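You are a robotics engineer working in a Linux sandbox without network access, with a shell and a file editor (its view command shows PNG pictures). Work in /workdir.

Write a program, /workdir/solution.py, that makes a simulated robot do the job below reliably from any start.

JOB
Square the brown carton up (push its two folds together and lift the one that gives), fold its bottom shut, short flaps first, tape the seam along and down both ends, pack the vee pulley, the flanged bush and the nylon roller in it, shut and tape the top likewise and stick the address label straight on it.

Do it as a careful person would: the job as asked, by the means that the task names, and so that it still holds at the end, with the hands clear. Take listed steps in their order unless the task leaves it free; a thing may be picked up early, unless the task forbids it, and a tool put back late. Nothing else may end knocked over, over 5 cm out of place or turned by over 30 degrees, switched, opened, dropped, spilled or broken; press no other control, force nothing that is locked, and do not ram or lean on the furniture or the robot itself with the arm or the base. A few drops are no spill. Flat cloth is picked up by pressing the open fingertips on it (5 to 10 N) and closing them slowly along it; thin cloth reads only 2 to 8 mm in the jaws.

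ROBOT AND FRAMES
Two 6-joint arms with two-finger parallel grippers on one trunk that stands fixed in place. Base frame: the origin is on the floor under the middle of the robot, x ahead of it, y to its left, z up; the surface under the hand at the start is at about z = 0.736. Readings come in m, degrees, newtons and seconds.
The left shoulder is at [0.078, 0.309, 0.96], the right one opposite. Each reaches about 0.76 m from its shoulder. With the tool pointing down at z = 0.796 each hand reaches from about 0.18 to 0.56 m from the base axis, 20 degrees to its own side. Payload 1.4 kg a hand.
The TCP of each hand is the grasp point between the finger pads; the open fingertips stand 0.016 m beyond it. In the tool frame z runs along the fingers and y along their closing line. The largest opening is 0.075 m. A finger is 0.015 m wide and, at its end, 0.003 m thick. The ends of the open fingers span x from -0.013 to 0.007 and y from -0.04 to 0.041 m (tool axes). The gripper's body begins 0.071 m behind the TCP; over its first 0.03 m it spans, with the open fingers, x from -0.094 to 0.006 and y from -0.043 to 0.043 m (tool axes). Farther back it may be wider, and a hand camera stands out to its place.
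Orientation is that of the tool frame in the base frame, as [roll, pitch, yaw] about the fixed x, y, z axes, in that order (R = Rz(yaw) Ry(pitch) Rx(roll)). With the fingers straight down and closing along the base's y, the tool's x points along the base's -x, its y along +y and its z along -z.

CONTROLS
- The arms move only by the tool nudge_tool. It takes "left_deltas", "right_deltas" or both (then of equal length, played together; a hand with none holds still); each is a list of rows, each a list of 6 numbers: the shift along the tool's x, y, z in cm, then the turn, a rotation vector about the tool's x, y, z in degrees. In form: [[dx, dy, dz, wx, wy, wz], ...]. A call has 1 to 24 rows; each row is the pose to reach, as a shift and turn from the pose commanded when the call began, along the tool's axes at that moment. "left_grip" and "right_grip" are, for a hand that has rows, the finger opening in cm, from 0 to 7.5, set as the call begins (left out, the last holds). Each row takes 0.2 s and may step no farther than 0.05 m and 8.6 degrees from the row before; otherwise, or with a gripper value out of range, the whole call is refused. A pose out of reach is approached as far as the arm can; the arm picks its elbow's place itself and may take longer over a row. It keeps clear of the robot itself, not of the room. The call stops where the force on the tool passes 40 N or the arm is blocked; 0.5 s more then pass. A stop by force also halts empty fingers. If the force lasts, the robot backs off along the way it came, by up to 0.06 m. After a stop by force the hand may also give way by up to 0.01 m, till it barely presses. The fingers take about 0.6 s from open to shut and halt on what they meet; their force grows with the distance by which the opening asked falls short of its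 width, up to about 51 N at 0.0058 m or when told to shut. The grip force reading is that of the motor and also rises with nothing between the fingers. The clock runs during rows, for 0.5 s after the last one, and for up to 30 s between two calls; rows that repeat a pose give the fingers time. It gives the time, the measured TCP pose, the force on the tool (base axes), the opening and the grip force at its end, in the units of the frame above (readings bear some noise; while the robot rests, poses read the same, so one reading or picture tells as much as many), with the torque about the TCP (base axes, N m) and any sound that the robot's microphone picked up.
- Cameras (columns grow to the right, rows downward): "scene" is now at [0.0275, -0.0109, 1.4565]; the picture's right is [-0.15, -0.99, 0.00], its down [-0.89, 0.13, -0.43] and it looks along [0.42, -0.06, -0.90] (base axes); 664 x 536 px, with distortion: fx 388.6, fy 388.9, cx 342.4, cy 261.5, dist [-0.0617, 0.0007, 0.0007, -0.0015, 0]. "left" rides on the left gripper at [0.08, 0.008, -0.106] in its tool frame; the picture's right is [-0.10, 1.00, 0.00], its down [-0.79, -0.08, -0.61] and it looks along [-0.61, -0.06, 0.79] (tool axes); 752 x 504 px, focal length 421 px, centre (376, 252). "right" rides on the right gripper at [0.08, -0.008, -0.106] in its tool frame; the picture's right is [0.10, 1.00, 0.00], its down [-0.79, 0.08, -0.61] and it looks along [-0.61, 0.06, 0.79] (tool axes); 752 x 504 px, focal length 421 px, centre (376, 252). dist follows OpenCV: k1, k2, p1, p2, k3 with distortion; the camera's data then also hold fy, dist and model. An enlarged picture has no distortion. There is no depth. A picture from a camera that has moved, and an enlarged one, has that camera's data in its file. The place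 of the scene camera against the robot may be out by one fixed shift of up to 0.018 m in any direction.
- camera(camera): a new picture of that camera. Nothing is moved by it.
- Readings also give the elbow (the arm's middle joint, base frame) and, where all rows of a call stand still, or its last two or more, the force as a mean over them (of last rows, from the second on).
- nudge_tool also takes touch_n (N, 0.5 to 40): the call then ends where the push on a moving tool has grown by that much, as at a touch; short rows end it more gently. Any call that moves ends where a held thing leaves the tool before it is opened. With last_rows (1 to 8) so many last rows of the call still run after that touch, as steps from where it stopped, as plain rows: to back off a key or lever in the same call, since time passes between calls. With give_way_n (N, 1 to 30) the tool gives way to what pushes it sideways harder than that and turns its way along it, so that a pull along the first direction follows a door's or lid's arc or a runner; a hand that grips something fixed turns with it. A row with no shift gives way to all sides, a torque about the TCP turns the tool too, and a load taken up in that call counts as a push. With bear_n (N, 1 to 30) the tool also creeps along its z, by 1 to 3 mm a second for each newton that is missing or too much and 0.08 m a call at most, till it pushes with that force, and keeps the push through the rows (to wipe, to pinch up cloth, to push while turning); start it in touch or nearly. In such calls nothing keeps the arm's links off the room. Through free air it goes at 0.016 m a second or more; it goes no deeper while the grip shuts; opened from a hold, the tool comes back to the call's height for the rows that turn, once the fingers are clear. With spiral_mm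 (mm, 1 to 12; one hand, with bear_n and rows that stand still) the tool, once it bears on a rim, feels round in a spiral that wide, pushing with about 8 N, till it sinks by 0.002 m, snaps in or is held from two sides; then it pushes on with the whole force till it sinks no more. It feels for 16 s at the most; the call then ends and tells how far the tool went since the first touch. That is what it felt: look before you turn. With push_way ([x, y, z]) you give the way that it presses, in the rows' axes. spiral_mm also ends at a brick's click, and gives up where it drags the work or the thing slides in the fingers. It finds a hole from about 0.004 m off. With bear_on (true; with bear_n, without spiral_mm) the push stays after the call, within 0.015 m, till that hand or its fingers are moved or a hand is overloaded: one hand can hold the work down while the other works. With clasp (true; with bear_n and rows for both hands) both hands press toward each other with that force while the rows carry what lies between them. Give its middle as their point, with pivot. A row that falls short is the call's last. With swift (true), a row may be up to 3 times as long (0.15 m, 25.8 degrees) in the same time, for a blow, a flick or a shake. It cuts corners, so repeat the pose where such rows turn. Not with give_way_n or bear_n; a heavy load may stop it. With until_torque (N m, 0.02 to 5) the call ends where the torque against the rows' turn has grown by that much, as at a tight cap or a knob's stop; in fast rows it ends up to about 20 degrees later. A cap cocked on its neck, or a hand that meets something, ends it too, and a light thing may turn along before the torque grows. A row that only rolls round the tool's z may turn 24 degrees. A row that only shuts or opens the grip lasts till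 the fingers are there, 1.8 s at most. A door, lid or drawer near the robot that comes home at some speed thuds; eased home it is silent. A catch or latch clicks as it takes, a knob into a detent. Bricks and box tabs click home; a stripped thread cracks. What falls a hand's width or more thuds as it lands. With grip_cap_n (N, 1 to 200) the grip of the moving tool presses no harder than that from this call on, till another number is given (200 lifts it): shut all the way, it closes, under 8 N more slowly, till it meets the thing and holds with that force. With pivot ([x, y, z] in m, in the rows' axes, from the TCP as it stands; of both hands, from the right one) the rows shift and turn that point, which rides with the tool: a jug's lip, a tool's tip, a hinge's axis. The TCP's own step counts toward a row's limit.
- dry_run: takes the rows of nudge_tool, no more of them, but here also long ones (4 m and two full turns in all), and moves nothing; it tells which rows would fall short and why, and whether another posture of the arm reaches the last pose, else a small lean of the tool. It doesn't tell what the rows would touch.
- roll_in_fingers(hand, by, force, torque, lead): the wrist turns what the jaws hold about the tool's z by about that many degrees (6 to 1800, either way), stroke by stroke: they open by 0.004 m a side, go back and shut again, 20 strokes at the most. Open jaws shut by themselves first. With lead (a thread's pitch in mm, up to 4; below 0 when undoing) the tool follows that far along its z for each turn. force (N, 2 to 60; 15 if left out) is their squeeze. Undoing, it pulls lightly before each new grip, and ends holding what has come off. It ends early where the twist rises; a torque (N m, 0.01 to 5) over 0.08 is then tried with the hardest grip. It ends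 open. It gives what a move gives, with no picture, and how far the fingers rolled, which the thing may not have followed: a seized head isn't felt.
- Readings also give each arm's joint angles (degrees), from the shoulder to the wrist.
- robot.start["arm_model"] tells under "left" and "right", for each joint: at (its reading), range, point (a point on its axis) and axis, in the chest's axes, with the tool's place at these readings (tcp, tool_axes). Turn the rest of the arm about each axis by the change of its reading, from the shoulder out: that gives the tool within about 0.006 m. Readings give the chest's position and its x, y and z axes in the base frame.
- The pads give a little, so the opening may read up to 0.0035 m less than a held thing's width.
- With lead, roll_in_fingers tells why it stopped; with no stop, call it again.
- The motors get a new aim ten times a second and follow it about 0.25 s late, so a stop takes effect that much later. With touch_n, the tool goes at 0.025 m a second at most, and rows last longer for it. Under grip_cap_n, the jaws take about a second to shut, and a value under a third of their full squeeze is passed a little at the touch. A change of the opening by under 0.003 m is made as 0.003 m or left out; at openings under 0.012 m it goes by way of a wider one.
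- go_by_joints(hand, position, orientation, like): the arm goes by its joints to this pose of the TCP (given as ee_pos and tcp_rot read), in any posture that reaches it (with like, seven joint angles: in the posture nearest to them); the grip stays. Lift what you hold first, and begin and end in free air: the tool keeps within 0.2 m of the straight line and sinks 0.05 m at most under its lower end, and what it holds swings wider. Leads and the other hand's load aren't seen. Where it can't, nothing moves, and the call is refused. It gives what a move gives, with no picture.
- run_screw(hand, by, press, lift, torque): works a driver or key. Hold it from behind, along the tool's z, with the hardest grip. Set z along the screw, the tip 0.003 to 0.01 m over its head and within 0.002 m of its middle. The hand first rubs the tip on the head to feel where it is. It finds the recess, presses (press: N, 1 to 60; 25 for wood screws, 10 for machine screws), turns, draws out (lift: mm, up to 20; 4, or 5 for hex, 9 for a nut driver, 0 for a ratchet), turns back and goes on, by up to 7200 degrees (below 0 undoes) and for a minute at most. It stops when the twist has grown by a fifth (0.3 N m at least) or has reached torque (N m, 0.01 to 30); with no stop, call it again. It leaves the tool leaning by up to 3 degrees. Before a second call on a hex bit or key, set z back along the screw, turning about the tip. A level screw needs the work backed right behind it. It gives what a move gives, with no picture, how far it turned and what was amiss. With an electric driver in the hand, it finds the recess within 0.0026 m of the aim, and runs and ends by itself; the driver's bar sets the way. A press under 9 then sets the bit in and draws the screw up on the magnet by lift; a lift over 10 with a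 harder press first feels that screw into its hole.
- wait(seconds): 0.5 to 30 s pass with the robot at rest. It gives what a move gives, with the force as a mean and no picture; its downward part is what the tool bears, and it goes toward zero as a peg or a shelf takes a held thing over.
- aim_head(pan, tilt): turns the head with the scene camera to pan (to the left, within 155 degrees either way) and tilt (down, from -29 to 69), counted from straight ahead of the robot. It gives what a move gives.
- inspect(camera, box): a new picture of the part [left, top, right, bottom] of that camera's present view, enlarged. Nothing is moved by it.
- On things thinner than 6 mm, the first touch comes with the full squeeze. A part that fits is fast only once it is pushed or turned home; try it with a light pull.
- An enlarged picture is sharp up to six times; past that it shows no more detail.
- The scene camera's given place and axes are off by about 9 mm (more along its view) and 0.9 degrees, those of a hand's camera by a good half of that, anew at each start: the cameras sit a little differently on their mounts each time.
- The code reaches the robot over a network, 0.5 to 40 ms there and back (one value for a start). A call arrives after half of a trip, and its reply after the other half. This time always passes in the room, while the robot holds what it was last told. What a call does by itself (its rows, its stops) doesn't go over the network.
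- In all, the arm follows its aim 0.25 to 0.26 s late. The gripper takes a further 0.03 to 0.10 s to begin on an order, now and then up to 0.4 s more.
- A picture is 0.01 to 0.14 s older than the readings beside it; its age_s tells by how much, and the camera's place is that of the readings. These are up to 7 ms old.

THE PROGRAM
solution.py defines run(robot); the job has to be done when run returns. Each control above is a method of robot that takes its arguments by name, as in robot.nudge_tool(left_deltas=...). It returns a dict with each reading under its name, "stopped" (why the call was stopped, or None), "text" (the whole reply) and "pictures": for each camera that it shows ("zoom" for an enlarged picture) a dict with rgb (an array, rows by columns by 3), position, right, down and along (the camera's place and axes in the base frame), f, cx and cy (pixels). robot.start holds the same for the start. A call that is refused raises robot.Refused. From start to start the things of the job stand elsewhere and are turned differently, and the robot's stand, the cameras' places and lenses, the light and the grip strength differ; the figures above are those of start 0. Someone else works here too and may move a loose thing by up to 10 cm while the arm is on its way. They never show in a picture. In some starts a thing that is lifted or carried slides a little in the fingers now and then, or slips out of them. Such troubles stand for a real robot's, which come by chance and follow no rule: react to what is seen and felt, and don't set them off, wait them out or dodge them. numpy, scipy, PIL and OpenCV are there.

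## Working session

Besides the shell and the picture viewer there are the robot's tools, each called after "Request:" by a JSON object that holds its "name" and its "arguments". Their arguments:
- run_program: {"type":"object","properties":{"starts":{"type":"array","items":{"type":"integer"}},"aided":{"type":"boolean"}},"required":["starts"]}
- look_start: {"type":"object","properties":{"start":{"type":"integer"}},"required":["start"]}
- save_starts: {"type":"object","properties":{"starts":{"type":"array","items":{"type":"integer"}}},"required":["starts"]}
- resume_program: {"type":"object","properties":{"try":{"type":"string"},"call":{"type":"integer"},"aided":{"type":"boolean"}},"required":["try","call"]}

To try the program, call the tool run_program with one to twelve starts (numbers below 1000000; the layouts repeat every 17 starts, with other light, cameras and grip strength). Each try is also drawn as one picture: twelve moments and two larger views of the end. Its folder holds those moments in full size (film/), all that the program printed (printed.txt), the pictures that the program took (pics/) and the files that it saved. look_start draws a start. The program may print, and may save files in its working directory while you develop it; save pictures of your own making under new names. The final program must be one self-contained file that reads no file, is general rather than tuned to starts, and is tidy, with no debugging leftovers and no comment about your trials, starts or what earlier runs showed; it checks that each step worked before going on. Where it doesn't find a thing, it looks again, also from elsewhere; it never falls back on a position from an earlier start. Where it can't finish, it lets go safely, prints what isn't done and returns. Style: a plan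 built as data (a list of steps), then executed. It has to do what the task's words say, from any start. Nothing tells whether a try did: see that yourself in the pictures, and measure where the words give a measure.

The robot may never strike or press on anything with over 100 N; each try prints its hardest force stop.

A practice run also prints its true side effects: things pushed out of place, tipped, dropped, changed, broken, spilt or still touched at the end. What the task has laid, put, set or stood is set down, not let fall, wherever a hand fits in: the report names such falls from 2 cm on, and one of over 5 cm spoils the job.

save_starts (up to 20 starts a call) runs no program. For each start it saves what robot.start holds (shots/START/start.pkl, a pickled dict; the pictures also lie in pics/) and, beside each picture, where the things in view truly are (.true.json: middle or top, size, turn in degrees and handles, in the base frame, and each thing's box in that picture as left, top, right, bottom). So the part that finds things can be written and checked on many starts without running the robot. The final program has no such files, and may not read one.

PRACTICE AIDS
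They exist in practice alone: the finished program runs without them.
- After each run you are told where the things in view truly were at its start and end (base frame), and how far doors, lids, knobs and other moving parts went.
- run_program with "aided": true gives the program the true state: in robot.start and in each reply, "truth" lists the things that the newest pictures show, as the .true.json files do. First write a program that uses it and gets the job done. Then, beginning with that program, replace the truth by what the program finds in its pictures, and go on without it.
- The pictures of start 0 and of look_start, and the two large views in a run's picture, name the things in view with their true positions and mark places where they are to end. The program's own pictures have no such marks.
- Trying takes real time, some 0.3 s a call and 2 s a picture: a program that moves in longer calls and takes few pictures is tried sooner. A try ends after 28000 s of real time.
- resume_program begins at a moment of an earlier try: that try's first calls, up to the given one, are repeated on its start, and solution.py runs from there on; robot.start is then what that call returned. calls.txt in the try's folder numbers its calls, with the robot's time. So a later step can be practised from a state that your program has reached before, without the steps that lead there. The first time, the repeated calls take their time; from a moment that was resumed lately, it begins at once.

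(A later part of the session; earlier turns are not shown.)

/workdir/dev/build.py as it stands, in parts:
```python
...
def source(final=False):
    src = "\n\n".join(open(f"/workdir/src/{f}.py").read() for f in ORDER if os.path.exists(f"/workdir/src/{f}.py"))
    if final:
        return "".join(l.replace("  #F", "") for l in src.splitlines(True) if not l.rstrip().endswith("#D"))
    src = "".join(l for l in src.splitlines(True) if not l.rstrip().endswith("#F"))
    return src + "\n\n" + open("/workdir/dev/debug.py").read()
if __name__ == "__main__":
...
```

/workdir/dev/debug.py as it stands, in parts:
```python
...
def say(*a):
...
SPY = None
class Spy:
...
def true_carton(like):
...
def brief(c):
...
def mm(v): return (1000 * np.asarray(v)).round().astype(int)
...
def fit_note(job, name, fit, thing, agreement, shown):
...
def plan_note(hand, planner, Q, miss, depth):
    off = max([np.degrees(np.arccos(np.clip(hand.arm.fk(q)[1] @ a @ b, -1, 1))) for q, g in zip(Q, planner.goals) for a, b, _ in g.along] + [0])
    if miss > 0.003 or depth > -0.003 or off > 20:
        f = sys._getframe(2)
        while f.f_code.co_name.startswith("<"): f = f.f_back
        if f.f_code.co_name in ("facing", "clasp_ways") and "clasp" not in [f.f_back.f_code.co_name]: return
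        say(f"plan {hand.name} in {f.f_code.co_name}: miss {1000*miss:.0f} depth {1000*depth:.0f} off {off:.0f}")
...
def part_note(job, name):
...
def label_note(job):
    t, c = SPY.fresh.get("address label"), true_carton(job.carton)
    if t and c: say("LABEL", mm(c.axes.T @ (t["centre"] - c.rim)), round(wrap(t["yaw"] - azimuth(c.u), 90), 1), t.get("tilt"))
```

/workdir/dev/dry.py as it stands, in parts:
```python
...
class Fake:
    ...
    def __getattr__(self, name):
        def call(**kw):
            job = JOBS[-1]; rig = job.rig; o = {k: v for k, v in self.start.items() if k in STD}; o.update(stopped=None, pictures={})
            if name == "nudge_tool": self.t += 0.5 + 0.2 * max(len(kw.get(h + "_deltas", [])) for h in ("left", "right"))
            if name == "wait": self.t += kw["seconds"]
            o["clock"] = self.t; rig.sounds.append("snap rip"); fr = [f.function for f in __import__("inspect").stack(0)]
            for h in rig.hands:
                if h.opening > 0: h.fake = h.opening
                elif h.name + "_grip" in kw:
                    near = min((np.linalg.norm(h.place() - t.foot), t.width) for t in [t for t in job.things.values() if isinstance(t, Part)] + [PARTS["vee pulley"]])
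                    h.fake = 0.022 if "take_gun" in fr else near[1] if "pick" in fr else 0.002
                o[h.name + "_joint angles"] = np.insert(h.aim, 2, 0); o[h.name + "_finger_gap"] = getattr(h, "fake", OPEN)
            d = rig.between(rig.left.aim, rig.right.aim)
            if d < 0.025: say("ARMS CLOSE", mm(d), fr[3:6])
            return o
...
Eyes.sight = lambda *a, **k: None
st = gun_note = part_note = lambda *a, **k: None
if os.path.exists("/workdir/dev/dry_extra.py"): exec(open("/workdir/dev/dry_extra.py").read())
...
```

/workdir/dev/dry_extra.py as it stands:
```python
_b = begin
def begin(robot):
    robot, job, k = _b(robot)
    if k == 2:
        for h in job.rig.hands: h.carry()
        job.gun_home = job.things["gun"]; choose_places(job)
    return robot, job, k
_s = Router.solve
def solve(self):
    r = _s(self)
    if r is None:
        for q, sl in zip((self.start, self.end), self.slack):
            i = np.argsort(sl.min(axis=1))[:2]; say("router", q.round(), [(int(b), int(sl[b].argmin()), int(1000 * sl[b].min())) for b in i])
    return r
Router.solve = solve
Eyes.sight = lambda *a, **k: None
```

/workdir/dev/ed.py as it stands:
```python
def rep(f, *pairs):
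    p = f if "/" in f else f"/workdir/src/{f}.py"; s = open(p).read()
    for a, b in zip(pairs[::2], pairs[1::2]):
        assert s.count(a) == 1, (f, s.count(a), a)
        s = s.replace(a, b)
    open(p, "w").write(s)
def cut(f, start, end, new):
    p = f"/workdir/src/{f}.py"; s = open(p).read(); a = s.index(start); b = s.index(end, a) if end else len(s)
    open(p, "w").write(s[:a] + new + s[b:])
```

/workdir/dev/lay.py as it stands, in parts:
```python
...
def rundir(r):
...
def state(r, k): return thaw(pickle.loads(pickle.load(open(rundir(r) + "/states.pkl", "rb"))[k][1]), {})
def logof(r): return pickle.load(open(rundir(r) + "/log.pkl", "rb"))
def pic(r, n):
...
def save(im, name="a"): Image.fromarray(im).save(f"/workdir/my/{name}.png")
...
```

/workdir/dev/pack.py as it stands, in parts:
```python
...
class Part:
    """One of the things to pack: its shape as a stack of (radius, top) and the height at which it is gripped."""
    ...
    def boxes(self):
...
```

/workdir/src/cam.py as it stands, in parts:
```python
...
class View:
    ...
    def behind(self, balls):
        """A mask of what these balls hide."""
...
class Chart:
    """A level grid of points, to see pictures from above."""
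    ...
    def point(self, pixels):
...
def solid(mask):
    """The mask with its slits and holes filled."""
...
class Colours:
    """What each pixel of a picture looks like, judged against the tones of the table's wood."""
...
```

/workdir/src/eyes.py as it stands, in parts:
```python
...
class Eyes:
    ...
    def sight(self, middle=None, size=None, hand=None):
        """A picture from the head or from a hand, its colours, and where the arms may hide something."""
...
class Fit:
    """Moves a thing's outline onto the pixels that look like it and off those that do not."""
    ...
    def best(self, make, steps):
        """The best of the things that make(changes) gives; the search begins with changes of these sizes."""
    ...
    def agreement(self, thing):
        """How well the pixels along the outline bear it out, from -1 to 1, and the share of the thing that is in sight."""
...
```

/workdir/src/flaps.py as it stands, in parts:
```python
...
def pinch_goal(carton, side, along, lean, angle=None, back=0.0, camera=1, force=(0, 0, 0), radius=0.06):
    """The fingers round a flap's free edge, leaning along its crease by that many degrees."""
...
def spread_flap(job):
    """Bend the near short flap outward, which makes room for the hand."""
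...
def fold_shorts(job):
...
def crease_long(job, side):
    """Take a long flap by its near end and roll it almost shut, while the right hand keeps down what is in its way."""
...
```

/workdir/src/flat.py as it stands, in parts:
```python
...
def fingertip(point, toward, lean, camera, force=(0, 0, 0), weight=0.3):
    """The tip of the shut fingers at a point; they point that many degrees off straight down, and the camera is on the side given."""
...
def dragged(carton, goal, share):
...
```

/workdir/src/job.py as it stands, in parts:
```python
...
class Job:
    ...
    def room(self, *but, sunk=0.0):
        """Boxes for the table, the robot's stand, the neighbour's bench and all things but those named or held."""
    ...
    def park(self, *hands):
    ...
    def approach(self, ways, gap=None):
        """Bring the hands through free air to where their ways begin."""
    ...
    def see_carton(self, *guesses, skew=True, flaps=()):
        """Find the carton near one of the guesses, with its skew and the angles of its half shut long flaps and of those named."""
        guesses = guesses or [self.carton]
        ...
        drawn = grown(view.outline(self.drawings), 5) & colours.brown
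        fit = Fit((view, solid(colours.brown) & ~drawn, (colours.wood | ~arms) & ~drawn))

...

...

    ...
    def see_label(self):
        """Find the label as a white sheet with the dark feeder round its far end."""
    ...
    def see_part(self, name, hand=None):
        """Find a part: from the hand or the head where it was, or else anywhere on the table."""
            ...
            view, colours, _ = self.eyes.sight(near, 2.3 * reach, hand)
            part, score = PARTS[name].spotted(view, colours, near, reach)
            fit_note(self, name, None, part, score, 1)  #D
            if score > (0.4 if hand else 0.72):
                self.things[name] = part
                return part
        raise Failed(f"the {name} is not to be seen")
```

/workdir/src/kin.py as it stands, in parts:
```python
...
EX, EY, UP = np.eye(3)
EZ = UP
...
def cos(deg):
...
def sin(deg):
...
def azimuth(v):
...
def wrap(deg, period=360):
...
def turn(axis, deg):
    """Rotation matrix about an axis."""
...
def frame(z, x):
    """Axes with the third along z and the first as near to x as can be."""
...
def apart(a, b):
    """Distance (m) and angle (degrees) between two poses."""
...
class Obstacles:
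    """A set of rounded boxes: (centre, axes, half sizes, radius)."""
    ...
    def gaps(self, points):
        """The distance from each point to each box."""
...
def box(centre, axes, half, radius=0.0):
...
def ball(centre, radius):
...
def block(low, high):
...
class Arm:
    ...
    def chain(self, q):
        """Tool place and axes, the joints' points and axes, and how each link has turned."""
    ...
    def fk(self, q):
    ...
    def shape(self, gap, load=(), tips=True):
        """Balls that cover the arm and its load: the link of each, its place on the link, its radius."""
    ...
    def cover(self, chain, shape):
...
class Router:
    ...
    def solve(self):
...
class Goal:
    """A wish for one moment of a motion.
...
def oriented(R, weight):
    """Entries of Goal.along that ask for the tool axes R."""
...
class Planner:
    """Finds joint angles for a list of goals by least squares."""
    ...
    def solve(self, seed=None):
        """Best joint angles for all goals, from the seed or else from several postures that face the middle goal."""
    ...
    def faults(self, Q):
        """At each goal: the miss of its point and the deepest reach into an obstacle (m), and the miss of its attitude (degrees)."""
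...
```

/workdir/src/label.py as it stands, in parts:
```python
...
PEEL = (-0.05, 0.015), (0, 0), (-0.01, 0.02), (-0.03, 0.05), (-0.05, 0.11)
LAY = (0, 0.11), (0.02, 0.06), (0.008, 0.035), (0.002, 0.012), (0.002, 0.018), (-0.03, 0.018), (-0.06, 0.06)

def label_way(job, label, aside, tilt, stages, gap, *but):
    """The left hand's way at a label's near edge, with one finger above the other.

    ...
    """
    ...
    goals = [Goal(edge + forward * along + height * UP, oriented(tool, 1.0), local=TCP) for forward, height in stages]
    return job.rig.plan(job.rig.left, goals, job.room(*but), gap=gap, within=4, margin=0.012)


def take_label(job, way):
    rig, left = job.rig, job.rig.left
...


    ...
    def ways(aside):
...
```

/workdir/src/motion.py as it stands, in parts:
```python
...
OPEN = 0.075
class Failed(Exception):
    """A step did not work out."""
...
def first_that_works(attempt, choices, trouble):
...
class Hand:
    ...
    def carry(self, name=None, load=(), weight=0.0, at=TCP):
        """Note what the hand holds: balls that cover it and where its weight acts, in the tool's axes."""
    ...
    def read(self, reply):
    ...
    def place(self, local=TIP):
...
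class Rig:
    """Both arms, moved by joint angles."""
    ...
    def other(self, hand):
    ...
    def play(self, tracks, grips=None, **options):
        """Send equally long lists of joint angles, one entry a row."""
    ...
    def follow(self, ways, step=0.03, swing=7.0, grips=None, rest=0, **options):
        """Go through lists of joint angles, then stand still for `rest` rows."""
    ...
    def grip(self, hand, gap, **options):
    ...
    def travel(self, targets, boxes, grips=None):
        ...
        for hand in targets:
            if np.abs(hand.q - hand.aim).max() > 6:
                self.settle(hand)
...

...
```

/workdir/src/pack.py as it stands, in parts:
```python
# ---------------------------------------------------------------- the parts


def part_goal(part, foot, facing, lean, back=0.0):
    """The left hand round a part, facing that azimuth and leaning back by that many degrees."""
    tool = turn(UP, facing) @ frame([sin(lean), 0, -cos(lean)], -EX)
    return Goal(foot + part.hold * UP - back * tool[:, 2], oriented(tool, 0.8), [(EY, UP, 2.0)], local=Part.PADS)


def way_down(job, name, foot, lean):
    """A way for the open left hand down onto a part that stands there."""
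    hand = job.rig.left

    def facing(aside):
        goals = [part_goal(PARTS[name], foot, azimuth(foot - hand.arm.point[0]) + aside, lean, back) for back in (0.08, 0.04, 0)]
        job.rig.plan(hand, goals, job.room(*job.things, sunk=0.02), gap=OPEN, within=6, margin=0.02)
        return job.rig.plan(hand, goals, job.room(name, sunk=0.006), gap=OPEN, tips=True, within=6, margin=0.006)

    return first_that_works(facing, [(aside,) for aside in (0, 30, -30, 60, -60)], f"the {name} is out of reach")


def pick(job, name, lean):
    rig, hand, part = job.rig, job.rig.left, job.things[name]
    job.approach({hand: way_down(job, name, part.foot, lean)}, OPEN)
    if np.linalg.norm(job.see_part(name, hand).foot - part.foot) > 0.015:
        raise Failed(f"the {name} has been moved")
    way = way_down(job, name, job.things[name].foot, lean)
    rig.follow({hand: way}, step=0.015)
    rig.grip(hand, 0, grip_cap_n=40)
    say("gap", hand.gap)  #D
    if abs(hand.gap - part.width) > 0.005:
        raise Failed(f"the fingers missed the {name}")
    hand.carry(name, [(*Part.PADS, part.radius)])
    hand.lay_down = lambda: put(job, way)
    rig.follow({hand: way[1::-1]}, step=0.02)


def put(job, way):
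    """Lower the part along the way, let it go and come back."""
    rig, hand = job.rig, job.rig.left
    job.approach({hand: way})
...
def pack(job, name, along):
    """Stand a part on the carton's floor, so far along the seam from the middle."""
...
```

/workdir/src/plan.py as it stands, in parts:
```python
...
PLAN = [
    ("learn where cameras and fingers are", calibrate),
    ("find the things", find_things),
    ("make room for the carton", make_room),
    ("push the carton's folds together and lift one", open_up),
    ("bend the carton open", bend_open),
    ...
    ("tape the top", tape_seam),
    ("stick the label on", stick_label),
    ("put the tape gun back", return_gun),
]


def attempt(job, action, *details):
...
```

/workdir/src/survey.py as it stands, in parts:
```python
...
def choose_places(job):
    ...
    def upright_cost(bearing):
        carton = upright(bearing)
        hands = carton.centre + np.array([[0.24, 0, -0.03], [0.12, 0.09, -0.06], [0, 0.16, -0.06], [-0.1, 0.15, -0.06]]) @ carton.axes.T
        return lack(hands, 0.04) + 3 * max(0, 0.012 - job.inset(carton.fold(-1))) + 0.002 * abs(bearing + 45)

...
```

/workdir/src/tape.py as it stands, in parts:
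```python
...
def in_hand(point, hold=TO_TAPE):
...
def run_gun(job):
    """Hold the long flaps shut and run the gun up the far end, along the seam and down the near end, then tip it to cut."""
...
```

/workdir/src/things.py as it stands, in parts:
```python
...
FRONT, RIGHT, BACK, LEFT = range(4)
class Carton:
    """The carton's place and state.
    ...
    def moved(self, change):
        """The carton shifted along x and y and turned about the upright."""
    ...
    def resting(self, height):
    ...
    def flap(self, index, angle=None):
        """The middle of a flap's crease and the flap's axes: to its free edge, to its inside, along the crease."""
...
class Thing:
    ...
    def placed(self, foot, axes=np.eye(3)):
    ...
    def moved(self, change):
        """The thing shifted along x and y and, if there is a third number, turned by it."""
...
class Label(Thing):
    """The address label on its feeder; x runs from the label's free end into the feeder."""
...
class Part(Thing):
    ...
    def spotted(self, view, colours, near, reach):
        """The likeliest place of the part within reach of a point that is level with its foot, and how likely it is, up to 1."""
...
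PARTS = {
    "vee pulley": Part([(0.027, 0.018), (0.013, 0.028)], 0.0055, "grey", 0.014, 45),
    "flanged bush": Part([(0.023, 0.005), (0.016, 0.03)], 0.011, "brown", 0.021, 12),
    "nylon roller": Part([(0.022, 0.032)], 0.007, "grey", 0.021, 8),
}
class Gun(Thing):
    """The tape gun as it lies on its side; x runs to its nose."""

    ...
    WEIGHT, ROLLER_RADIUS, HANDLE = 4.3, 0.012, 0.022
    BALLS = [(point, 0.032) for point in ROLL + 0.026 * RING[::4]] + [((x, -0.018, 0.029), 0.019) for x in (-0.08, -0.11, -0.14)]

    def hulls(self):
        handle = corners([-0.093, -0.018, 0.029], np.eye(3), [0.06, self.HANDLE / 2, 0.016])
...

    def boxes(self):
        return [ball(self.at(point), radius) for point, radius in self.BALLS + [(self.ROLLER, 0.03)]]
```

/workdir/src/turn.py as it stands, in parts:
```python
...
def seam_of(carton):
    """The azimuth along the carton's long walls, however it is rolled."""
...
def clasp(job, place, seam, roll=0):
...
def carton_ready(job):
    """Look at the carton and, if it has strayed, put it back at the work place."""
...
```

```bash
cd /workdir && python3 - <<'E'
exec(open("/workdir/dev/lay.py").read())
L = {n: (kw, x) for n, name, kw, x in logof("68_9")}
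job = state("68_9", 21); c = job.carton
p = np.array(L[527][1]["right_ee_pos"]); R = Rot.from_euler("xyz", L[527][1]["right_tcp_rot"], degrees=True).as_matrix()
for row in L[528][0]["right_deltas"][::2]:
    p2 = p + R @ np.array(row[:3]) / 100; R2 = R @ Rot.from_rotvec(row[3:], degrees=True).as_matrix()
    print(mm(c.axes.T @ (p2 + R2 @ in_hand(Gun.ROLLER) - c.rim)), end=" ")
print()
job = state("68_12", 2); name = "nylon roller"; print(job.things[name].foot, job.things["label"].foot, azimuth(job.things["label"].axes[:, 0]), job.things["leaflet"].foot, brief(job.upright), job.flat.centre)
hand = job.rig.left; foot = job.things[name].foot
for lean in (30, 45, 60):
  for aside in (0, 30, -30):
    goals = [part_goal(PARTS[name], foot, azimuth(foot - hand.arm.point[0]) + aside, lean, back) for back in (0.08, 0.04, 0)]
    P = Planner(hand.arm, hand.arm.shape(OPEN, (), True), goals, job.room(name, sunk=0.006), margin=0.006); Q = P.solve()[0]; f = P.faults(Q).max(axis=1)
    print(lean, aside, mm(f[:2]), f[2].round(), Q[-1].round())
E
```

```text
[-142   -5   32] [-125   -4   12] [-108   -6   -4] [-91  -9 -15] [-74 -11 -23] [-56 -13 -25] [-36 -13 -23] [-13 -12 -17] [ 14 -11  -7] [ 46 -10   7] [ 85 -12  24] [130 -18  43] 
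[0.638 0.007 0.748] [0.633 0.113 0.748] 1.625374325877624 [ 0.783 -0.247  0.748] [ 0.458 -0.058  0.871] az=-37 nz=0 th=90 [0 0 0 0] [ 0.42  -0.22   0.754]
30 0 [4 6] 16.0 [ 27.  79.  28.  36.  90. -11.]
30 30 [3 0] 22.0 [ 33.  82.  28.  33. 125.  36.]
30 -30 [4 5] 11.0 [ 24.  79.  28.  37.  76. -31.]
45 0 [4 4] 34.0 [ 33.  75.  43.  21. 119.  25.]
45 30 [ 3 -1] 12.0 [ 34.  82.  28.  32. 126.  35.]
45 -30 [4 6] 16.0 [ 24.  79.  28.  37.  75. -32.]
60 0 [5 4] 29.0 [ 33.  71.  54.   8. 120.  21.]
60 30 [3 0] 10.0 [ 34.  75.  44.  18. 127.  30.]
60 -30 [5 9] 38.0 [ 24.  79.  28.  37.  74. -31.]
```

```bash
cd /workdir && cat > /tmp/e.py <<'E'
exec(open("/workdir/dev/ed.py").read())
rep("things", "for x in (-0.08, -0.11, -0.14)]\n", "for x in (-0.08, -0.11, -0.14)]\n    BALLS += [(ROLLER, 0.03), ((ROLL + 2 * ROLLER) / 3, 0.03)]\n", "in self.BALLS + [(self.ROLLER, 0.03)]]", "in self.BALLS]")
rep("motion", "if np.abs(hand.q - hand.aim).max() > 6:", "if np.any(np.array(apart(hand.arm.fk(hand.q), hand.arm.fk(hand.aim))) > [0.035, 8]):")
E
python3 /tmp/e.py; cat > dev/space.py <<'E'
exec(open("/workdir/dev/dry.py").read().split("for a in [a for a")[0])
REC = {}
def plan_note(hand, planner, Q, miss, depth):
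    f = sys._getframe(2)
    while f.f_code.co_name.startswith("<"): f = f.f_back
    k = TAG + f.f_code.co_name[:9] + hand.name[0].upper(); REC[k] = np.maximum(REC.get(k, -1), planner.faults(Q).max(axis=1))
def travel(self, targets, boxes, grips=None):
    for h, q in targets.items(): h.aim = h.q = np.array(q)
    for h, g in (grips or {}).items(): h.opening = g
Rig.travel = travel
_f = Planner.faults
def plan(self, hand, goals, boxes, gap=None, seed=None, tips=False, within=180, **options):
    planner = Planner(hand.arm, hand.arm.shape(hand.opening if gap is None else gap, hand.load, tips), goals, boxes, **options)
    Q = planner.solve(seed)[0]; plan_note(hand, planner, Q, 0, 0); return Q
Rig.plan = plan
Rig.follow = lambda self, ways, grips=None, **k: self.play({h: [w[-1]] for h, w in ways.items()}, grips)
ready_gun = lambda job: None
def pick(job, name, *a): job.rig.left.gap = job.rig.left.opening = 0.04
way_down = lambda *a: None
def evaluate(x, y, az, run="68_10"):
    global TAG
    REC.clear(); Spy(Fake()); job = state(run, 8); JOBS.append(job); del job.things["label"]; job.things["leaflet"] = job.things["leaflet"].moved([1, 0])
    for TAG, fl in (("b.", [0] * 8), ("t.", [0] * 4 + [90] * 4)):
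        job.upright = job.carton = Carton([x, y, 0], turn(UP, az), 90, fl).resting(job.table)
        if TAG == "t.":
            spread_flap(job)
            for _, f, *a in PLAN:
                if f is pack: pack(job, *a)
        fold_shorts(job); crease_long(job, FRONT); crease_long(job, BACK); run_gun(job)
    return " ".join(f"{k}{mm(v[0])}/{v[2]:.0f}" for k, v in REC.items() if v[0] > 0.003 or v[2] > LIM.get(k[2:], 12))
LIM = {"hold_shorR": 25, "hold_asidL": 25, "hold_fronR": 25}
if __name__ == "__main__":
    for a in sys.argv[1:]:
        x, y, az = map(float, a.split(",")); print(a, evaluate(x, y, az), flush=True)
E
time python3 dev/space.py $(for az in -47 -40 -33; do for p in .39,-.12 .39,-.15 .41,-.10 .42,-.13 .44,-.08 .45,-.11 .46,-.05 .42,-.06; do echo $p,$az; done; done)
```

```text
.39,-.12,-47 t.crease_loL1/17
.39,-.15,-47 t.push_shorL0/14 t.packL0/17 t.crease_loL1/17
.41,-.10,-47 b.hold_asidL0/34 t.crease_loL0/16
.42,-.13,-47 t.push_shorL0/14 t.packL0/17 t.crease_loL0/15
.44,-.08,-47 b.hold_asidL0/42 t.packL0/12 t.crease_loL0/13 t.hold_asidL0/34
.45,-.11,-47 b.hold_asidL0/38 t.push_shorL0/15 t.packL0/18 t.hold_asidL0/33
.46,-.05,-47 b.hold_asidL2/51 t.hold_asidL0/40
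.42,-.06,-47 b.hold_asidL0/43 t.crease_loL0/16 t.hold_asidL0/35
.39,-.12,-40 t.crease_loL1/22
.39,-.15,-40 t.push_shorL0/13 t.packL0/17 t.crease_loL1/22
.41,-.10,-40 t.crease_loL1/16
.42,-.13,-40 t.push_shorL0/14 t.packL0/17 t.crease_loL1/15
.44,-.08,-40 t.packL0/12 t.crease_loL0/14
.45,-.11,-40 t.push_shorL0/15 t.packL0/18 t.crease_loL0/12
.46,-.05,-40 b.push_shorR0/14 b.hold_asidL0/35 t.hold_asidL0/26
.42,-.06,-40 t.crease_loL1/16
.39,-.12,-33 t.push_shorL0/14 t.packL0/12 t.crease_loL2/27
.39,-.15,-33 t.push_shorL0/14 t.packL0/18 t.crease_loL2/27 t.run_gunR0/15
.41,-.10,-33 t.crease_loL1/19
.42,-.13,-33 t.push_shorL0/14 t.packL0/18 t.crease_loL1/15
.44,-.08,-33 b.push_shorR0/14 t.packL0/13 t.crease_loL0/14
.45,-.11,-33 b.push_shorR0/16 t.push_shorL0/15 t.packL0/19 t.crease_loL0/13
.46,-.05,-33 b.push_shorR0/18 t.crease_loL0/13
.42,-.06,-33 t.crease_loL1/15
real	0m36.465s
user	0m43.386s
sys	0m1.597s
```

```bash
cd /workdir && python3 - <<'E'
exec(open("/workdir/dev/lay.py").read())
for r, k, ns in (("68_8", 19, (451, 452, 453, 457, 462)), ("64_2", 13, (355, 356, 359, 360, 361))):
    job = state(r, k); h = job.rig.left; print(brief(job.upright))
    for n, name, kw, x in logof(r):
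        if n in ns and "left_joint angles" in x:
            h.read(x); sh = h.stated.shape(h.gap); c = h.stated.cover(h.stated.chain(h.q), sh)
            g = Obstacles([block([-0.2, -0.43, 0], [0.165, 0.43, 0.91])]).gaps(c)[:, 0] - sh[2]
            print(n, h.q, x["left_ft_force"], [(int(i), c[i].round(3).tolist(), int(1000 * g[i])) for i in np.argsort(g)[:3]], [v[:110] for kk, v in x.items() if "out of reach" in kk])
job = state("68_8", 19); carton = job.carton; side = FRONT; sign = -1; start = 0; h = job.rig.left
def at(angle, press=0.0, back=0.0, lean=72):
    return pinch_goal(carton, side, -0.091 * sign, lean * sign, angle, back, sign, -press * UP, 0.044 + back)
for lean in (72, 62):
  goals = [at(start, back=0.04, lean=lean)] + [at(a, lean=lean) for a in (0, 15, 32, 50, 65, 77)] + [at(45, back=0.04, lean=lean)]
  P = Planner(h.arm, h.arm.shape(0.02, (), False), goals, job.room("carton")); Q = P.solve()[0]; print(lean, P.faults(Q)[2].round(), Q[[0, 1, 3, 6]].round().tolist())
E
```

```text
[ 0.397 -0.116  0.869] az=-46 nz=0 th=90 [0 0 0 0]
451 [ 71.4   2.2 152.2 -56.1 101.7 -10.1] [-0.5, -0.6, 2.1] [(28, [0.184, 0.035, 0.883], 0), (29, [0.179, 0.03, 0.915], 5), (30, [0.174, 0.025, 0.949], 30)] []
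452 [ 71.9  19.2 144.5 -61.4 111.3  -2.7] [-1.2, 0.8, 2.0] [(28, [0.184, 0.001, 0.836], 0), (30, [0.182, -0.01, 0.904], 7), (29, [0.183, -0.004, 0.869], 8)] []
453 [ 71.8  19.7 144.4 -62.2 112.2  -2.2] [-0.1, 1.3, 0.9] [(28, [0.185, -0.001, 0.835], 0), (30, [0.183, -0.011, 0.903], 8), (29, [0.184, -0.006, 0.868], 8)] []
457 [ 71.9  19.7 144.4 -62.2 112.1  -2.1] [0.0, 1.1, 1.5] [(28, [0.184, -0.001, 0.835], 0), (30, [0.183, -0.011, 0.903], 7), (29, [0.183, -0.006, 0.868], 8)] ["row 2 (row 2: the arm would meet the robot's body; short by 0.005 m and 1.0 degrees)"]
462 [ 71.9  19.  145.3 -62.3 112.3  -1.9] [-0.3, -1.5, -1.9] [(28, [0.182, 0.003, 0.836], -1), (30, [0.181, -0.008, 0.903], 6), (29, [0.182, -0.002, 0.869], 6)] ["row 1 (row 1: the arm would meet the robot's body; short by 0.007 m and 0.0 degrees)"]
[ 0.438 -0.078  0.865] az=-40 nz=0 th=90 [0 0 0 0]
355 [ -0.5  14.  160.5 -30.6  88.3  -3. ] [0.1, -0.5, 1.3] [(28, [0.195, 0.307, 0.798], 11), (29, [0.22, 0.305, 0.82], 44), (33, [0.227, 0.301, 0.978], 45)] []
359 [ -0.4   3.1 161.6 -20.7  88.4  -2.9] [1.5, 0.0, -1.8] [(28, [0.184, 0.306, 0.823], 0), (29, [0.209, 0.305, 0.845], 34), (33, [0.217, 0.301, 1.003], 60)] ["row 3 (row 3: the arm would meet the robot's body; short by 0.009 m and 0.0 degrees)"]
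360 [ -0.5   3.1 161.6 -20.8  88.3  -3. ] [-0.3, 0.2, -0.1] [(28, [0.185, 0.307, 0.823], 0), (29, [0.21, 0.305, 0.845], 34), (33, [0.217, 0.301, 1.003], 60)] []
72 [26. 15. 17. 19. 18. 21. 24. 22.] [[71.0, 2.0, 153.0, -57.0, 102.0, -10.0], [72.0, 20.0, 144.0, -62.0, 111.0, -3.0], [57.0, 24.0, 149.0, -74.0, 86.0, 23.0], [42.0, 42.0, 140.0, -81.0, 55.0, 68.0]]
62 [ 5. 18. 18. 16. 14. 15. 16. 14.] [[76.0, 1.0, 125.0, 1.0, 122.0, 20.0], [69.0, 13.0, 137.0, -36.0, 104.0, 0.0], [54.0, 16.0, 141.0, -46.0, 78.0, 24.0], [41.0, 43.0, 139.0, -81.0, 53.0, 70.0]]
```

```bash
cd /workdir && ls runs/068_start10/p05[4-9]*.png | xargs -n1 basename | tr '\n' ' '; python3 - <<'E'
exec(open("/workdir/dev/lay.py").read())
job = state("68_7", 4); c = Colours(pic("68_7", 161)["rgb"], job.eyes.wood[None])
print([(round(float(c.light[y, x]), 2), round(float(c.warmth[y, x]), 2)) for x, y in ((300, 410), (260, 430), (380, 400), (450, 370), (400, 440), (200, 330))])
ims = []
for r in ("68_9", "68_10"):
    ls = sorted(glob.glob(rundir(r) + "/p*_l.png"))[-2:]; n = int(ls[1][-10:-6])
    ims.append(np.hstack([np.array(Image.open(f).resize((498, 360)).convert("RGB")) for f in ls + [rundir(r) + f"/p{n-2:04d}_sz.png"]]))
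save(np.vstack(ims))
E
```

```text
p0548_sz.png p0551_r.png p0554_sz.png p0556_sz.png p0563_l.png p0566_sz.png p0568_l.png p0581_sz.png p0583_sz.png p0585_sz.png p0597_sz.png p0598_s.png [(-1.02, 0.07), (-0.95, 0.04), (-1.02, 0.11), (-1.32, 0.27), (-0.95, -0.14), (-0.22, 0.31)]
```

View /workdir/my/a.png

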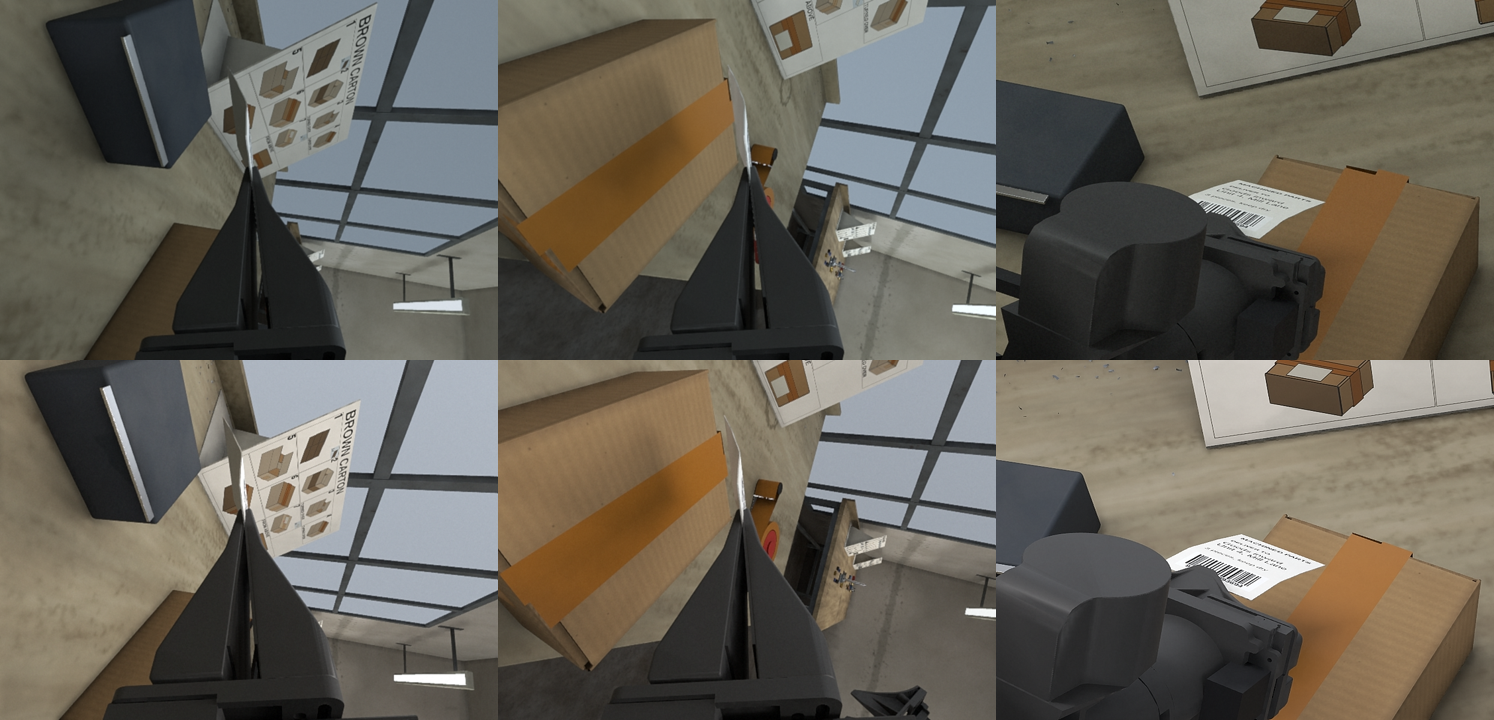

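```bash
cd /workdir && cat > /tmp/e.py <<'E'
exec(open("/workdir/dev/ed.py").read())
rep("job", "[0.165, 0.43, 0.91]", "[0.173, 0.43, 0.91]", "(colours.wood | ~arms) & ~drawn))", "(colours.wood | ~arms) & ~drawn & (colours.light > -0.8)))")
cut("job", "            part, score = PARTS[name].spotted", "                self.things[name] = part", '''            part, score = PARTS[name].spotted(view, colours, near, reach)
            rival = max(other.spotted(view, colours, part.foot, 0.01)[1] for other in PARTS.values() if other is not PARTS[name])
            fit_note(self, name, None, part, score, rival)  #D
            if score > max(rival - 0.1, 0.4 if hand else 0.5):
''')
rep("survey", "[[0.24, 0, -0.03], [0.12, 0.09, -0.06], [0, 0.16, -0.06], [-0.1, 0.15, -0.06]]", "[[0.24, 0, -0.03], [0.12, 0.09, -0.06], [0, 0.13, -0.06], [-0.105, 0.1, -0.06]]")
open("/workdir/src/pack.py", "w").write('''# ---------------------------------------------------------------- the parts


def part_goal(part, foot, facing, lean, back=0.0):
    """A hand round a part, facing that azimuth and leaning back by that many degrees."""
    tool = turn(UP, facing) @ frame([sin(lean), 0, -cos(lean)], -EX)
    return Goal(foot + part.hold * UP - back * tool[:, 2], oriented(tool, 0.8), [(EY, UP, 2.0)], local=Part.PADS)


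def way_down(job, hand, name, foot, lean):
    """A way for the open hand down onto a part that stands there."""
    def facing(aside):
        goals = [part_goal(PARTS[name], foot, azimuth(foot - hand.arm.point[0]) + aside, lean, back) for back in (0.08, 0.04, 0)]
        job.rig.plan(hand, goals, job.room(*job.things, sunk=0.02), gap=OPEN, within=6, margin=0.015)
        return job.rig.plan(hand, goals, job.room(name, sunk=0.006), gap=OPEN, tips=True, within=6, margin=0.006)

    return first_that_works(facing, [(aside,) for aside in (0, 20, -20, 40, -40, 60, -60)], f"the {name} is out of reach")


def pick(job, hand, name, lean):
    rig, part = job.rig, job.things[name]
    job.approach({hand: way_down(job, hand, name, part.foot, lean)}, OPEN)
    if np.linalg.norm(job.see_part(name, hand).foot - part.foot) > 0.015:
        raise Failed(f"the {name} has been moved")
    way = way_down(job, hand, name, (part.foot + job.things[name].foot) / 2, lean)
    rig.follow({hand: way}, step=0.015)
    rig.grip(hand, 0, grip_cap_n=40)
    say("gap", hand.gap)  #D
    if abs(hand.gap - part.width) > 0.005:
        raise Failed(f"the fingers missed the {name}")
    hand.carry(name, [(*Part.PADS, part.radius)])
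    hand.lay_down = lambda: put(job, hand, way)
    rig.follow({hand: way[1::-1]}, step=0.02)


def put(job, hand, way):
    """Lower the part along the way, let it go and come back."""
    rig = job.rig
    job.approach({hand: way})
    if hand.gap < 0.01:
        raise Failed(f"the {hand.holds} has slipped out")
    rig.follow({hand: way[1:]}, step=0.015)
    part_note(job, hand.holds)  #D
    rig.grip(hand, min(OPEN, hand.gap + 0.014))
    part_note(job, hand.holds)  #D
    hand.carry()
    rig.follow({hand: way[-2::-1]}, step=0.02)


def elbow_room(job, points):
    """How far points on the table lie outside the room that the work on the carton takes."""
    goal = job.upright
    room = [ball(goal.centre - 0.12 * UP, 0.23), ball(goal.centre - 0.12 * UP - 0.17 * goal.u, 0.14)]
    if job.carton.skew < 20:
        room += [box(c.centre, c.axes, [0.18, 0, 0.123], 0.06) for c in (dragged(job.carton, job.flat, share) for share in (0, 0.5, 1))]
    return Obstacles(room).gaps(points).min(axis=-1)


def free_spots(job, name):
    """Spots on the table where a part is out of the way and within the left hand's reach, the best first."""
    spots = Chart(job.table, 0.02, (0.6, 0.24), (0.3, 0)).points.reshape(-1, 3)
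    others = Obstacles([b for key, thing in job.things.items() if key not in (name, "carton") for b in thing.boxes()])
    reach = np.linalg.norm((spots - job.rig.left.arm.point[0])[:, :2], axis=1)
    inset = np.array([job.inset(spot) for spot in spots])
    merit = np.min([elbow_room(job, spots), others.gaps(spots + 0.015 * UP).min(axis=1) - 0.06, 3 * (inset - 0.04),
                    0.5 - reach, reach - 0.25 - 0.12 * sin(PARTS[name].lean)], axis=0)
    return spots[np.argsort(-np.minimum(merit, 0.005) + 0.02 * inset)[:30]]


def put_aside(job, name):
    """Move a part to a free spot from which it is easily taken again."""
    def at_spot(hand, lean, spot):
        way = way_down(job, hand, name, spot, lean)
        way_down(job, job.rig.left, name, spot, PARTS[name].lean)
        return hand, lean, spot, way

    def by_hand(hand, lean):
        way_down(job, hand, name, job.things[name].foot, lean)
        return first_that_works(at_spot, [(hand, lean, spot) for spot in free_spots(job, name)], "no free spot")

    choices = [(hand, lean) for hand in job.rig.hands for lean in (30, 45, 10)]
    hand, lean, spot, way = first_that_works(by_hand, choices, f"the {name} is out of reach")
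    say("aside", name, hand.name, lean, spot)  #D
    pick(job, hand, name, lean)
    put(job, hand, way)
    job.things[name] = PARTS[name].placed(spot)
    job.park()
    job.see_part(name)


def make_room(job):
    """Move the parts out of the carton's way, the nearest first."""
    for name in sorted(PARTS, key=lambda name: np.linalg.norm(job.things[name].foot - job.rig.left.arm.point[0])):
        if elbow_room(job, job.see_part(name).foot) < -0.01:
            put_aside(job, name)


def packed(job, name):
    """Look for a part, and tell whether it stands in the carton."""
    along, across, _ = (job.see_part(name).foot - job.carton.centre) @ job.carton.axes
    return abs(along) < Carton.LONG / 2 and abs(across) < Carton.SHORT / 2


def pack(job, name, along):
    """Stand a part on the carton's floor, so far along the seam from the middle."""
    hand, carton, part = job.rig.left, carton_ready(job), PARTS[name]
    if not packed(job, name):
        try:
            way_down(job, hand, name, job.things[name].foot, part.lean)
        except Failed:
            put_aside(job, name)
        pick(job, hand, name, part.lean)
        floor = carton.centre - (Carton.TALL / 2 - 0.005) * UP
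        stages = [(along - 0.025, 0.2), (along - 0.02, 0.14), (along - 0.008, 0.08), (along, 0.04), (along, 0)]
        goals = [part_goal(part, floor + at * carton.u + height * UP, azimuth(carton.u), part.lean) for at, height in stages]
        put(job, hand, job.rig.plan(hand, goals, job.room("carton", sunk=0.02), gap=part.width))
        job.things[name] = part.placed(floor + along * carton.u)
        job.park()
        job.see_carton()
        if not packed(job, name):
            raise Failed(f"the {name} is not in the carton")
    del job.things[name]
''')
cut("label", "def take_label", None, '''def label_on(carton):
    """The label as it is to lie: along the seam, on the middle of a long flap."""
    return Label(carton.rim + 0.035 * carton.w + (Carton.BOARD / 2 - Label.HEIGHT) * UP, carton.axes)


def peel_way(job, carton):
    """How far aside the fingers are to point and their way to peel the label off, with the carton standing as given."""
    def ways(aside):
        label_way(job, label_on(carton), aside, 30, LAY, 0, job.room("carton"))
        return aside, label_way(job, job.things["label"], aside, 15, PEEL, 0.03, job.room("label", "carton") + carton.boxes())

    return first_that_works(ways, [(0,), (-15,), (15,), (-30,), (30,)], "the label is out of reach")


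def clear_feeder(job):
    """Move the carton, if it keeps the hand from the label."""
    def shifted(*shift):
        peel_way(job, job.carton.moved([*shift, 0]))
        return np.array([*shift, 0])

    job.park()
    job.see_carton()
    job.see_label()
    shift = first_that_works(shifted, [(0, 0), (0, -0.03), (-0.01, -0.06), (-0.02, -0.09)], "the label is out of reach")
    say("label shift", shift)  #D
    if shift.any():
        clasp(job, job.carton.centre + shift - 0.015 * EY, seam_of(job.carton))


def take_label(job, way):
    rig, left = job.rig, job.rig.left
    job.approach({left: way}, 0.03)
    rig.follow({left: way[1:2]}, step=0.01)
    rig.grip(left, 0, grip_cap_n=200)
    rig.follow({left: way[2:]}, step=0.007)
    down = left.arm.fk(left.q)[1].T @ -UP
    left.carry(None, [(*(0.04 * EZ + 0.005 * down), 0.04), (*(0.075 * EZ + 0.02 * down), 0.04)])


def check_label_held(job):
    """Look for the white of the label before the left hand's fingers."""
    ahead = job.rig.left.place(0.06 * EZ) - 0.012 * UP
    view, colours, _ = job.eyes.sight(ahead, 0.3)
    say("label held", colours.white[view.behind([ball(ahead, 0.04)])].mean())  #D
    if colours.white[view.behind([ball(ahead, 0.04)])].mean() < 0.04:
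        raise Failed("the label is not in the fingers")


def stick_label(job):
    """Lay the label on the carton and dab it down with the other hand."""
    clear_feeder(job)
    rig, (left, right), carton, stuck = job.rig, job.rig.hands, job.carton, label_on(job.carton)
    aside, peel = peel_way(job, carton)
    say("aside", aside)  #D
    way = label_way(job, stuck, aside, 30, LAY, 0, job.room("carton"))
    spots = [(0.025, 0)] + [(along, across) for along in (0, -0.035, 0.035) for across in (-0.015, 0.015)]
    goals = [fingertip(stuck.at([*spot, Label.HEIGHT + height]), carton.w, 20, -carton.w, -press * UP, 0.4)
             for spot in spots for height, press in ((0.03, 0), (0.002, 0), (0.002, 4), (0.002, 0), (0.03, 0))]
    dabs = rig.plan(right, goals, job.room("carton"), gap=0)
    take_label(job, peel)
    job.approach({left: way})
    check_label_held(job)
    rig.follow({left: way[1:4]}, step=0.008)
    left.carry()
    st(job, "laid", True, 0.3)  #D
    job.approach({right: dabs}, 0)
    rig.follow({right: dabs[1:3]}, step=0.012)
    rig.follow({left: way[4:5]}, grips={left: 0.013}, rest=2)
    rig.follow({left: way[5:]}, step=0.007)
    job.park(left)
    rig.follow({right: dabs[3:]}, step=0.012)


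def check_label(job):
    job.park()
    wanted = label_on(job.see_carton())
    view, colours, arms = job.eyes.sight(job.carton.rim, 0.3)
    fit = Fit((view, solid(colours.white), ~arms))
    label = fit.best(wanted.moved, [0.01, 0.01, 5])
    label_note(job); say("seen", np.round(fit.agreement(label), 2), np.round(apart((label.foot, label.axes), (wanted.foot, wanted.axes)), 3))  #D
    if fit.agreement(label)[0] < 0.6 or apart((label.foot, label.axes), (wanted.foot, wanted.axes))[1] > 8:
        raise Failed("the label does not lie straight on the carton")
''')
rep("label", "stages, gap, *but):", "stages, gap, room):", "job.room(*but), gap=gap, within=4, margin=0.012)", "room, gap=gap, within=[15, 3, 6, 8] + [15] * (len(stages) - 4), margin=0.012)")
rep("plan", '''    ("stick the label on", stick_label),
    ("put the tape gun back", return_gun),
''', '''    ("put the tape gun back", return_gun),
    ("stick the label on", stick_label),
    ("make sure that the label is straight", check_label),
''')
rep("dev/debug.py", '''in ("facing", "clasp_ways") and''', '''in ("facing", "clasp_ways", "label_way") and''', '''    t, c = SPY.fresh.get("address label"), true_carton(job.carton)
    if t and c: say("LABEL", mm(c.axes.T @ (t["centre"] - c.rim)), round(wrap(t["yaw"] - azimuth(c.u), 90), 1), t.get("tilt"))''', '''    t, c, k = SPY.fresh.get("address label"), job.carton, SPY.fresh.get("brown carton")
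    if t and k: say("LABEL", mm(c.axes.T @ (np.array(t["centre"]) - k["centre"] - 0.0765 * c.w)), round(wrap(t["yaw"] - k["yaw"], 90), 1), t.get("tilt"))''')
rep("dev/dry.py", "st = gun_note", "check_label = check_label_held = check_tape = lambda *a: None\nPLAN.pop()\nst = gun_note", "if d < 0.025:", "if d < 0.019:")
E
python3 /tmp/e.py; cat >> dev/dry_extra.py <<'E'
E
grep -n "choose_places" dev/dry_extra.py; python3 dev/dry.py 64_0:2 64_2:2 64_3:2 64_4:2 64_5:2 64_6:2 68_7:2 68_8:2 68_9:2 68_10:2 68_12:2 | sed 's/ | #/#/g; s/\(#[0-9]*\)*#/#/g; s/nz=0 th=90 .0 0 0 0.//; s/ | plan left in clasp_ways: miss 0 depth -[0-9]* off 25//' | cut -c1-700
```

```text
6:        job.gun_home = job.things["gun"]; choose_places(job)
64_0:2 sim 903 cpu 12 places [ 0.42 -0.2   0.74] [ 0.404 -0.11   0.857] az=-45 #2 | aside nylon roller left 30 [0.34  0.28  0.734] | aside vee pulley left 30 [0.44  0.28  0.734] | aside flanged bush left 30 [0.54  0.3   0.734]#13#19 | router [ 41.  17. 153. -69.  66.  39.] [(28, 1, 4), (0, 7, 19)] | router [-25. -10. 100.  60.  90.   0.] [(39, 1, 127), (28, 1, 173)]#20 | plan left in crease_long: miss 1 depth -6 off 21#23 | label shift [0 0 0] | aside 15#24
64_2:2 sim 869 cpu 9 places [ 0.45  -0.17   0.748] [ 0.438 -0.078  0.865] az=-40 #2 | aside nylon roller left 30 [0.32  0.22  0.742] | aside vee pulley left 30 [0.54  0.3   0.742]#11 | ARMS CLOSE 18 ['follow', 'roll', 'run_gun']#13#23 | label shift [0 0 0] | aside -30#24
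64_3:2 sim 877 cpu 10 places [ 0.43 -0.22  0.74] [ 0.432 -0.085  0.857] az=-41 #2 | aside nylon roller left 30 [0.54  0.3   0.734]#13#23 | label shift [0 0 0] | aside -15#24
64_4:2 sim 900 cpu 10 places [ 0.43  -0.23   0.751] [ 0.431 -0.085  0.867] az=-41 #2 | aside flanged bush left 30 [0.54  0.3   0.744] | aside nylon roller left 30 [0.44  0.28  0.744]#9 | plan right in hold_shorts: miss 0 depth -99 off 23#11 | ARMS CLOSE 18 ['follow', 'roll', 'run_gun']#13#23 | label shift [ 0.   -0.03  0.  ] | aside 0#24
64_5:2 sim 895 cpu 10 places [ 0.41 -0.17  0.74] [ 0.438 -0.078  0.857] az=-40 #2 | aside nylon roller left 30 [0.36  0.3   0.734] | aside flanged bush left 30 [0.46  0.3   0.734] | aside vee pulley left 45 [0.54  0.24  0.734]#13#23 | label shift [0 0 0] | aside -15#24
64_6:2 sim 901 cpu 11 places [ 0.42  -0.22   0.751] [ 0.418 -0.098  0.868] az=-43 #2 | aside vee pulley left 30 [0.42  0.3   0.745] | aside nylon roller left 30 [0.32  0.18  0.745]#11 | ARMS CLOSE 18 ['follow', 'roll', 'run_gun']#13#23 | label shift [-0.01 -0.06  0.  ] | aside -15 | router [-25. -10. 100.  60.  90.   0.] [(39, 1, 127), (28, 1, 178)] | router [ 47.  45. 132. -66. 122. -81.] [(15, 12, 5), (14, 12, 8)]#24
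68_7:2 sim 879 cpu 9 places [ 0.42  -0.19   0.735] [ 0.438 -0.078  0.851] az=-40 #2 | aside vee pulley left 30 [0.4   0.3   0.728] | aside nylon roller left 30 [0.34  0.22  0.728]#9 | plan right in hold_shorts: miss 0 depth -93 off 22#13#20 | plan left in crease_long: miss 1 depth -6 off 20#23 | label shift [0 0 0] | aside -15#24
68_8:2 sim 915 cpu 11 places [ 0.43  -0.2    0.752] [ 0.425 -0.091  0.869] az=-42 #2 | aside nylon roller left 30 [0.34  0.3   0.746] | aside vee pulley left 30 [0.44  0.3   0.746]#3 | plan left in fold_ways: miss 0 depth -6 off 22 | plan right in fold_ways: miss 1 depth -6 off 28 | plan left in fold_ways: miss 1 depth -6 off 24 | plan right in fold_ways: miss 1 depth -6 off 25 | plan left in fold_ways: miss 0 depth -6 off 24 | plan right in fold_ways: miss 1 depth -6 off 23 | plan left in fold_ways: miss 0 depth -6 off 24 | plan right in fold_ways: miss 1 depth -6 off 21 | plan left in fold_ways: miss 0 depth -6 off 23 | plan left in fold_ways: miss 1 depth -5 off 22 | plan left in fold_way
68_9:2 sim 864 cpu 8 places [ 0.41  -0.22   0.747] [ 0.47  -0.044  0.864] az=-35 #2 | aside vee pulley left 30 [0.4   0.3   0.741] | aside nylon roller left 30 [0.5   0.3   0.741]#5 | plan right in stand_up: miss 0 depth -7 off 23#8 | ARMS CLOSE 19 ['let_go', 'fold_shorts', 'attempt']#9 | plan right in hold_shorts: miss 0 depth -79 off 25#11 | ARMS CLOSE 18 ['follow', 'roll', 'run_gun']#13#23 | label shift [0 0 0] | aside 0#24
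68_10:2 sim 882 cpu 9 places [ 0.44  -0.17   0.758] [ 0.438 -0.078  0.875] az=-40 #2 | aside flanged bush left 30 [0.32  0.18  0.752] | aside nylon roller left 30 [0.34  0.28  0.752] | aside vee pulley left 30 [0.54  0.3   0.752]#9 | plan right in hold_shorts: miss 0 depth -89 off 21#11 | ARMS CLOSE 17 ['follow', 'roll', 'run_gun']#13 | plan left in clasp_ways: miss 0 depth -21 off 26#23 | label shift [0 0 0] | aside 0#24
68_12:2 sim 870 cpu 9 places [ 0.42  -0.22   0.754] [ 0.464 -0.051  0.871] az=-36 #2 | aside flanged bush left 30 [0.36  0.2   0.748] | aside nylon roller right 45 [0.36  0.3   0.748]#5 | plan right in stand_up: miss 0 depth -8 off 23#9 | plan right in hold_shorts: miss 0 depth -81 off 25#11 | ARMS CLOSE 17 ['follow', 'roll', 'run_gun'] | plan right in show: miss 1 depth -28 off 21#13 | plan left in clasp_ways: miss 0 depth -16 off 26#23 | label shift [0 0 0] | aside -30#24
```

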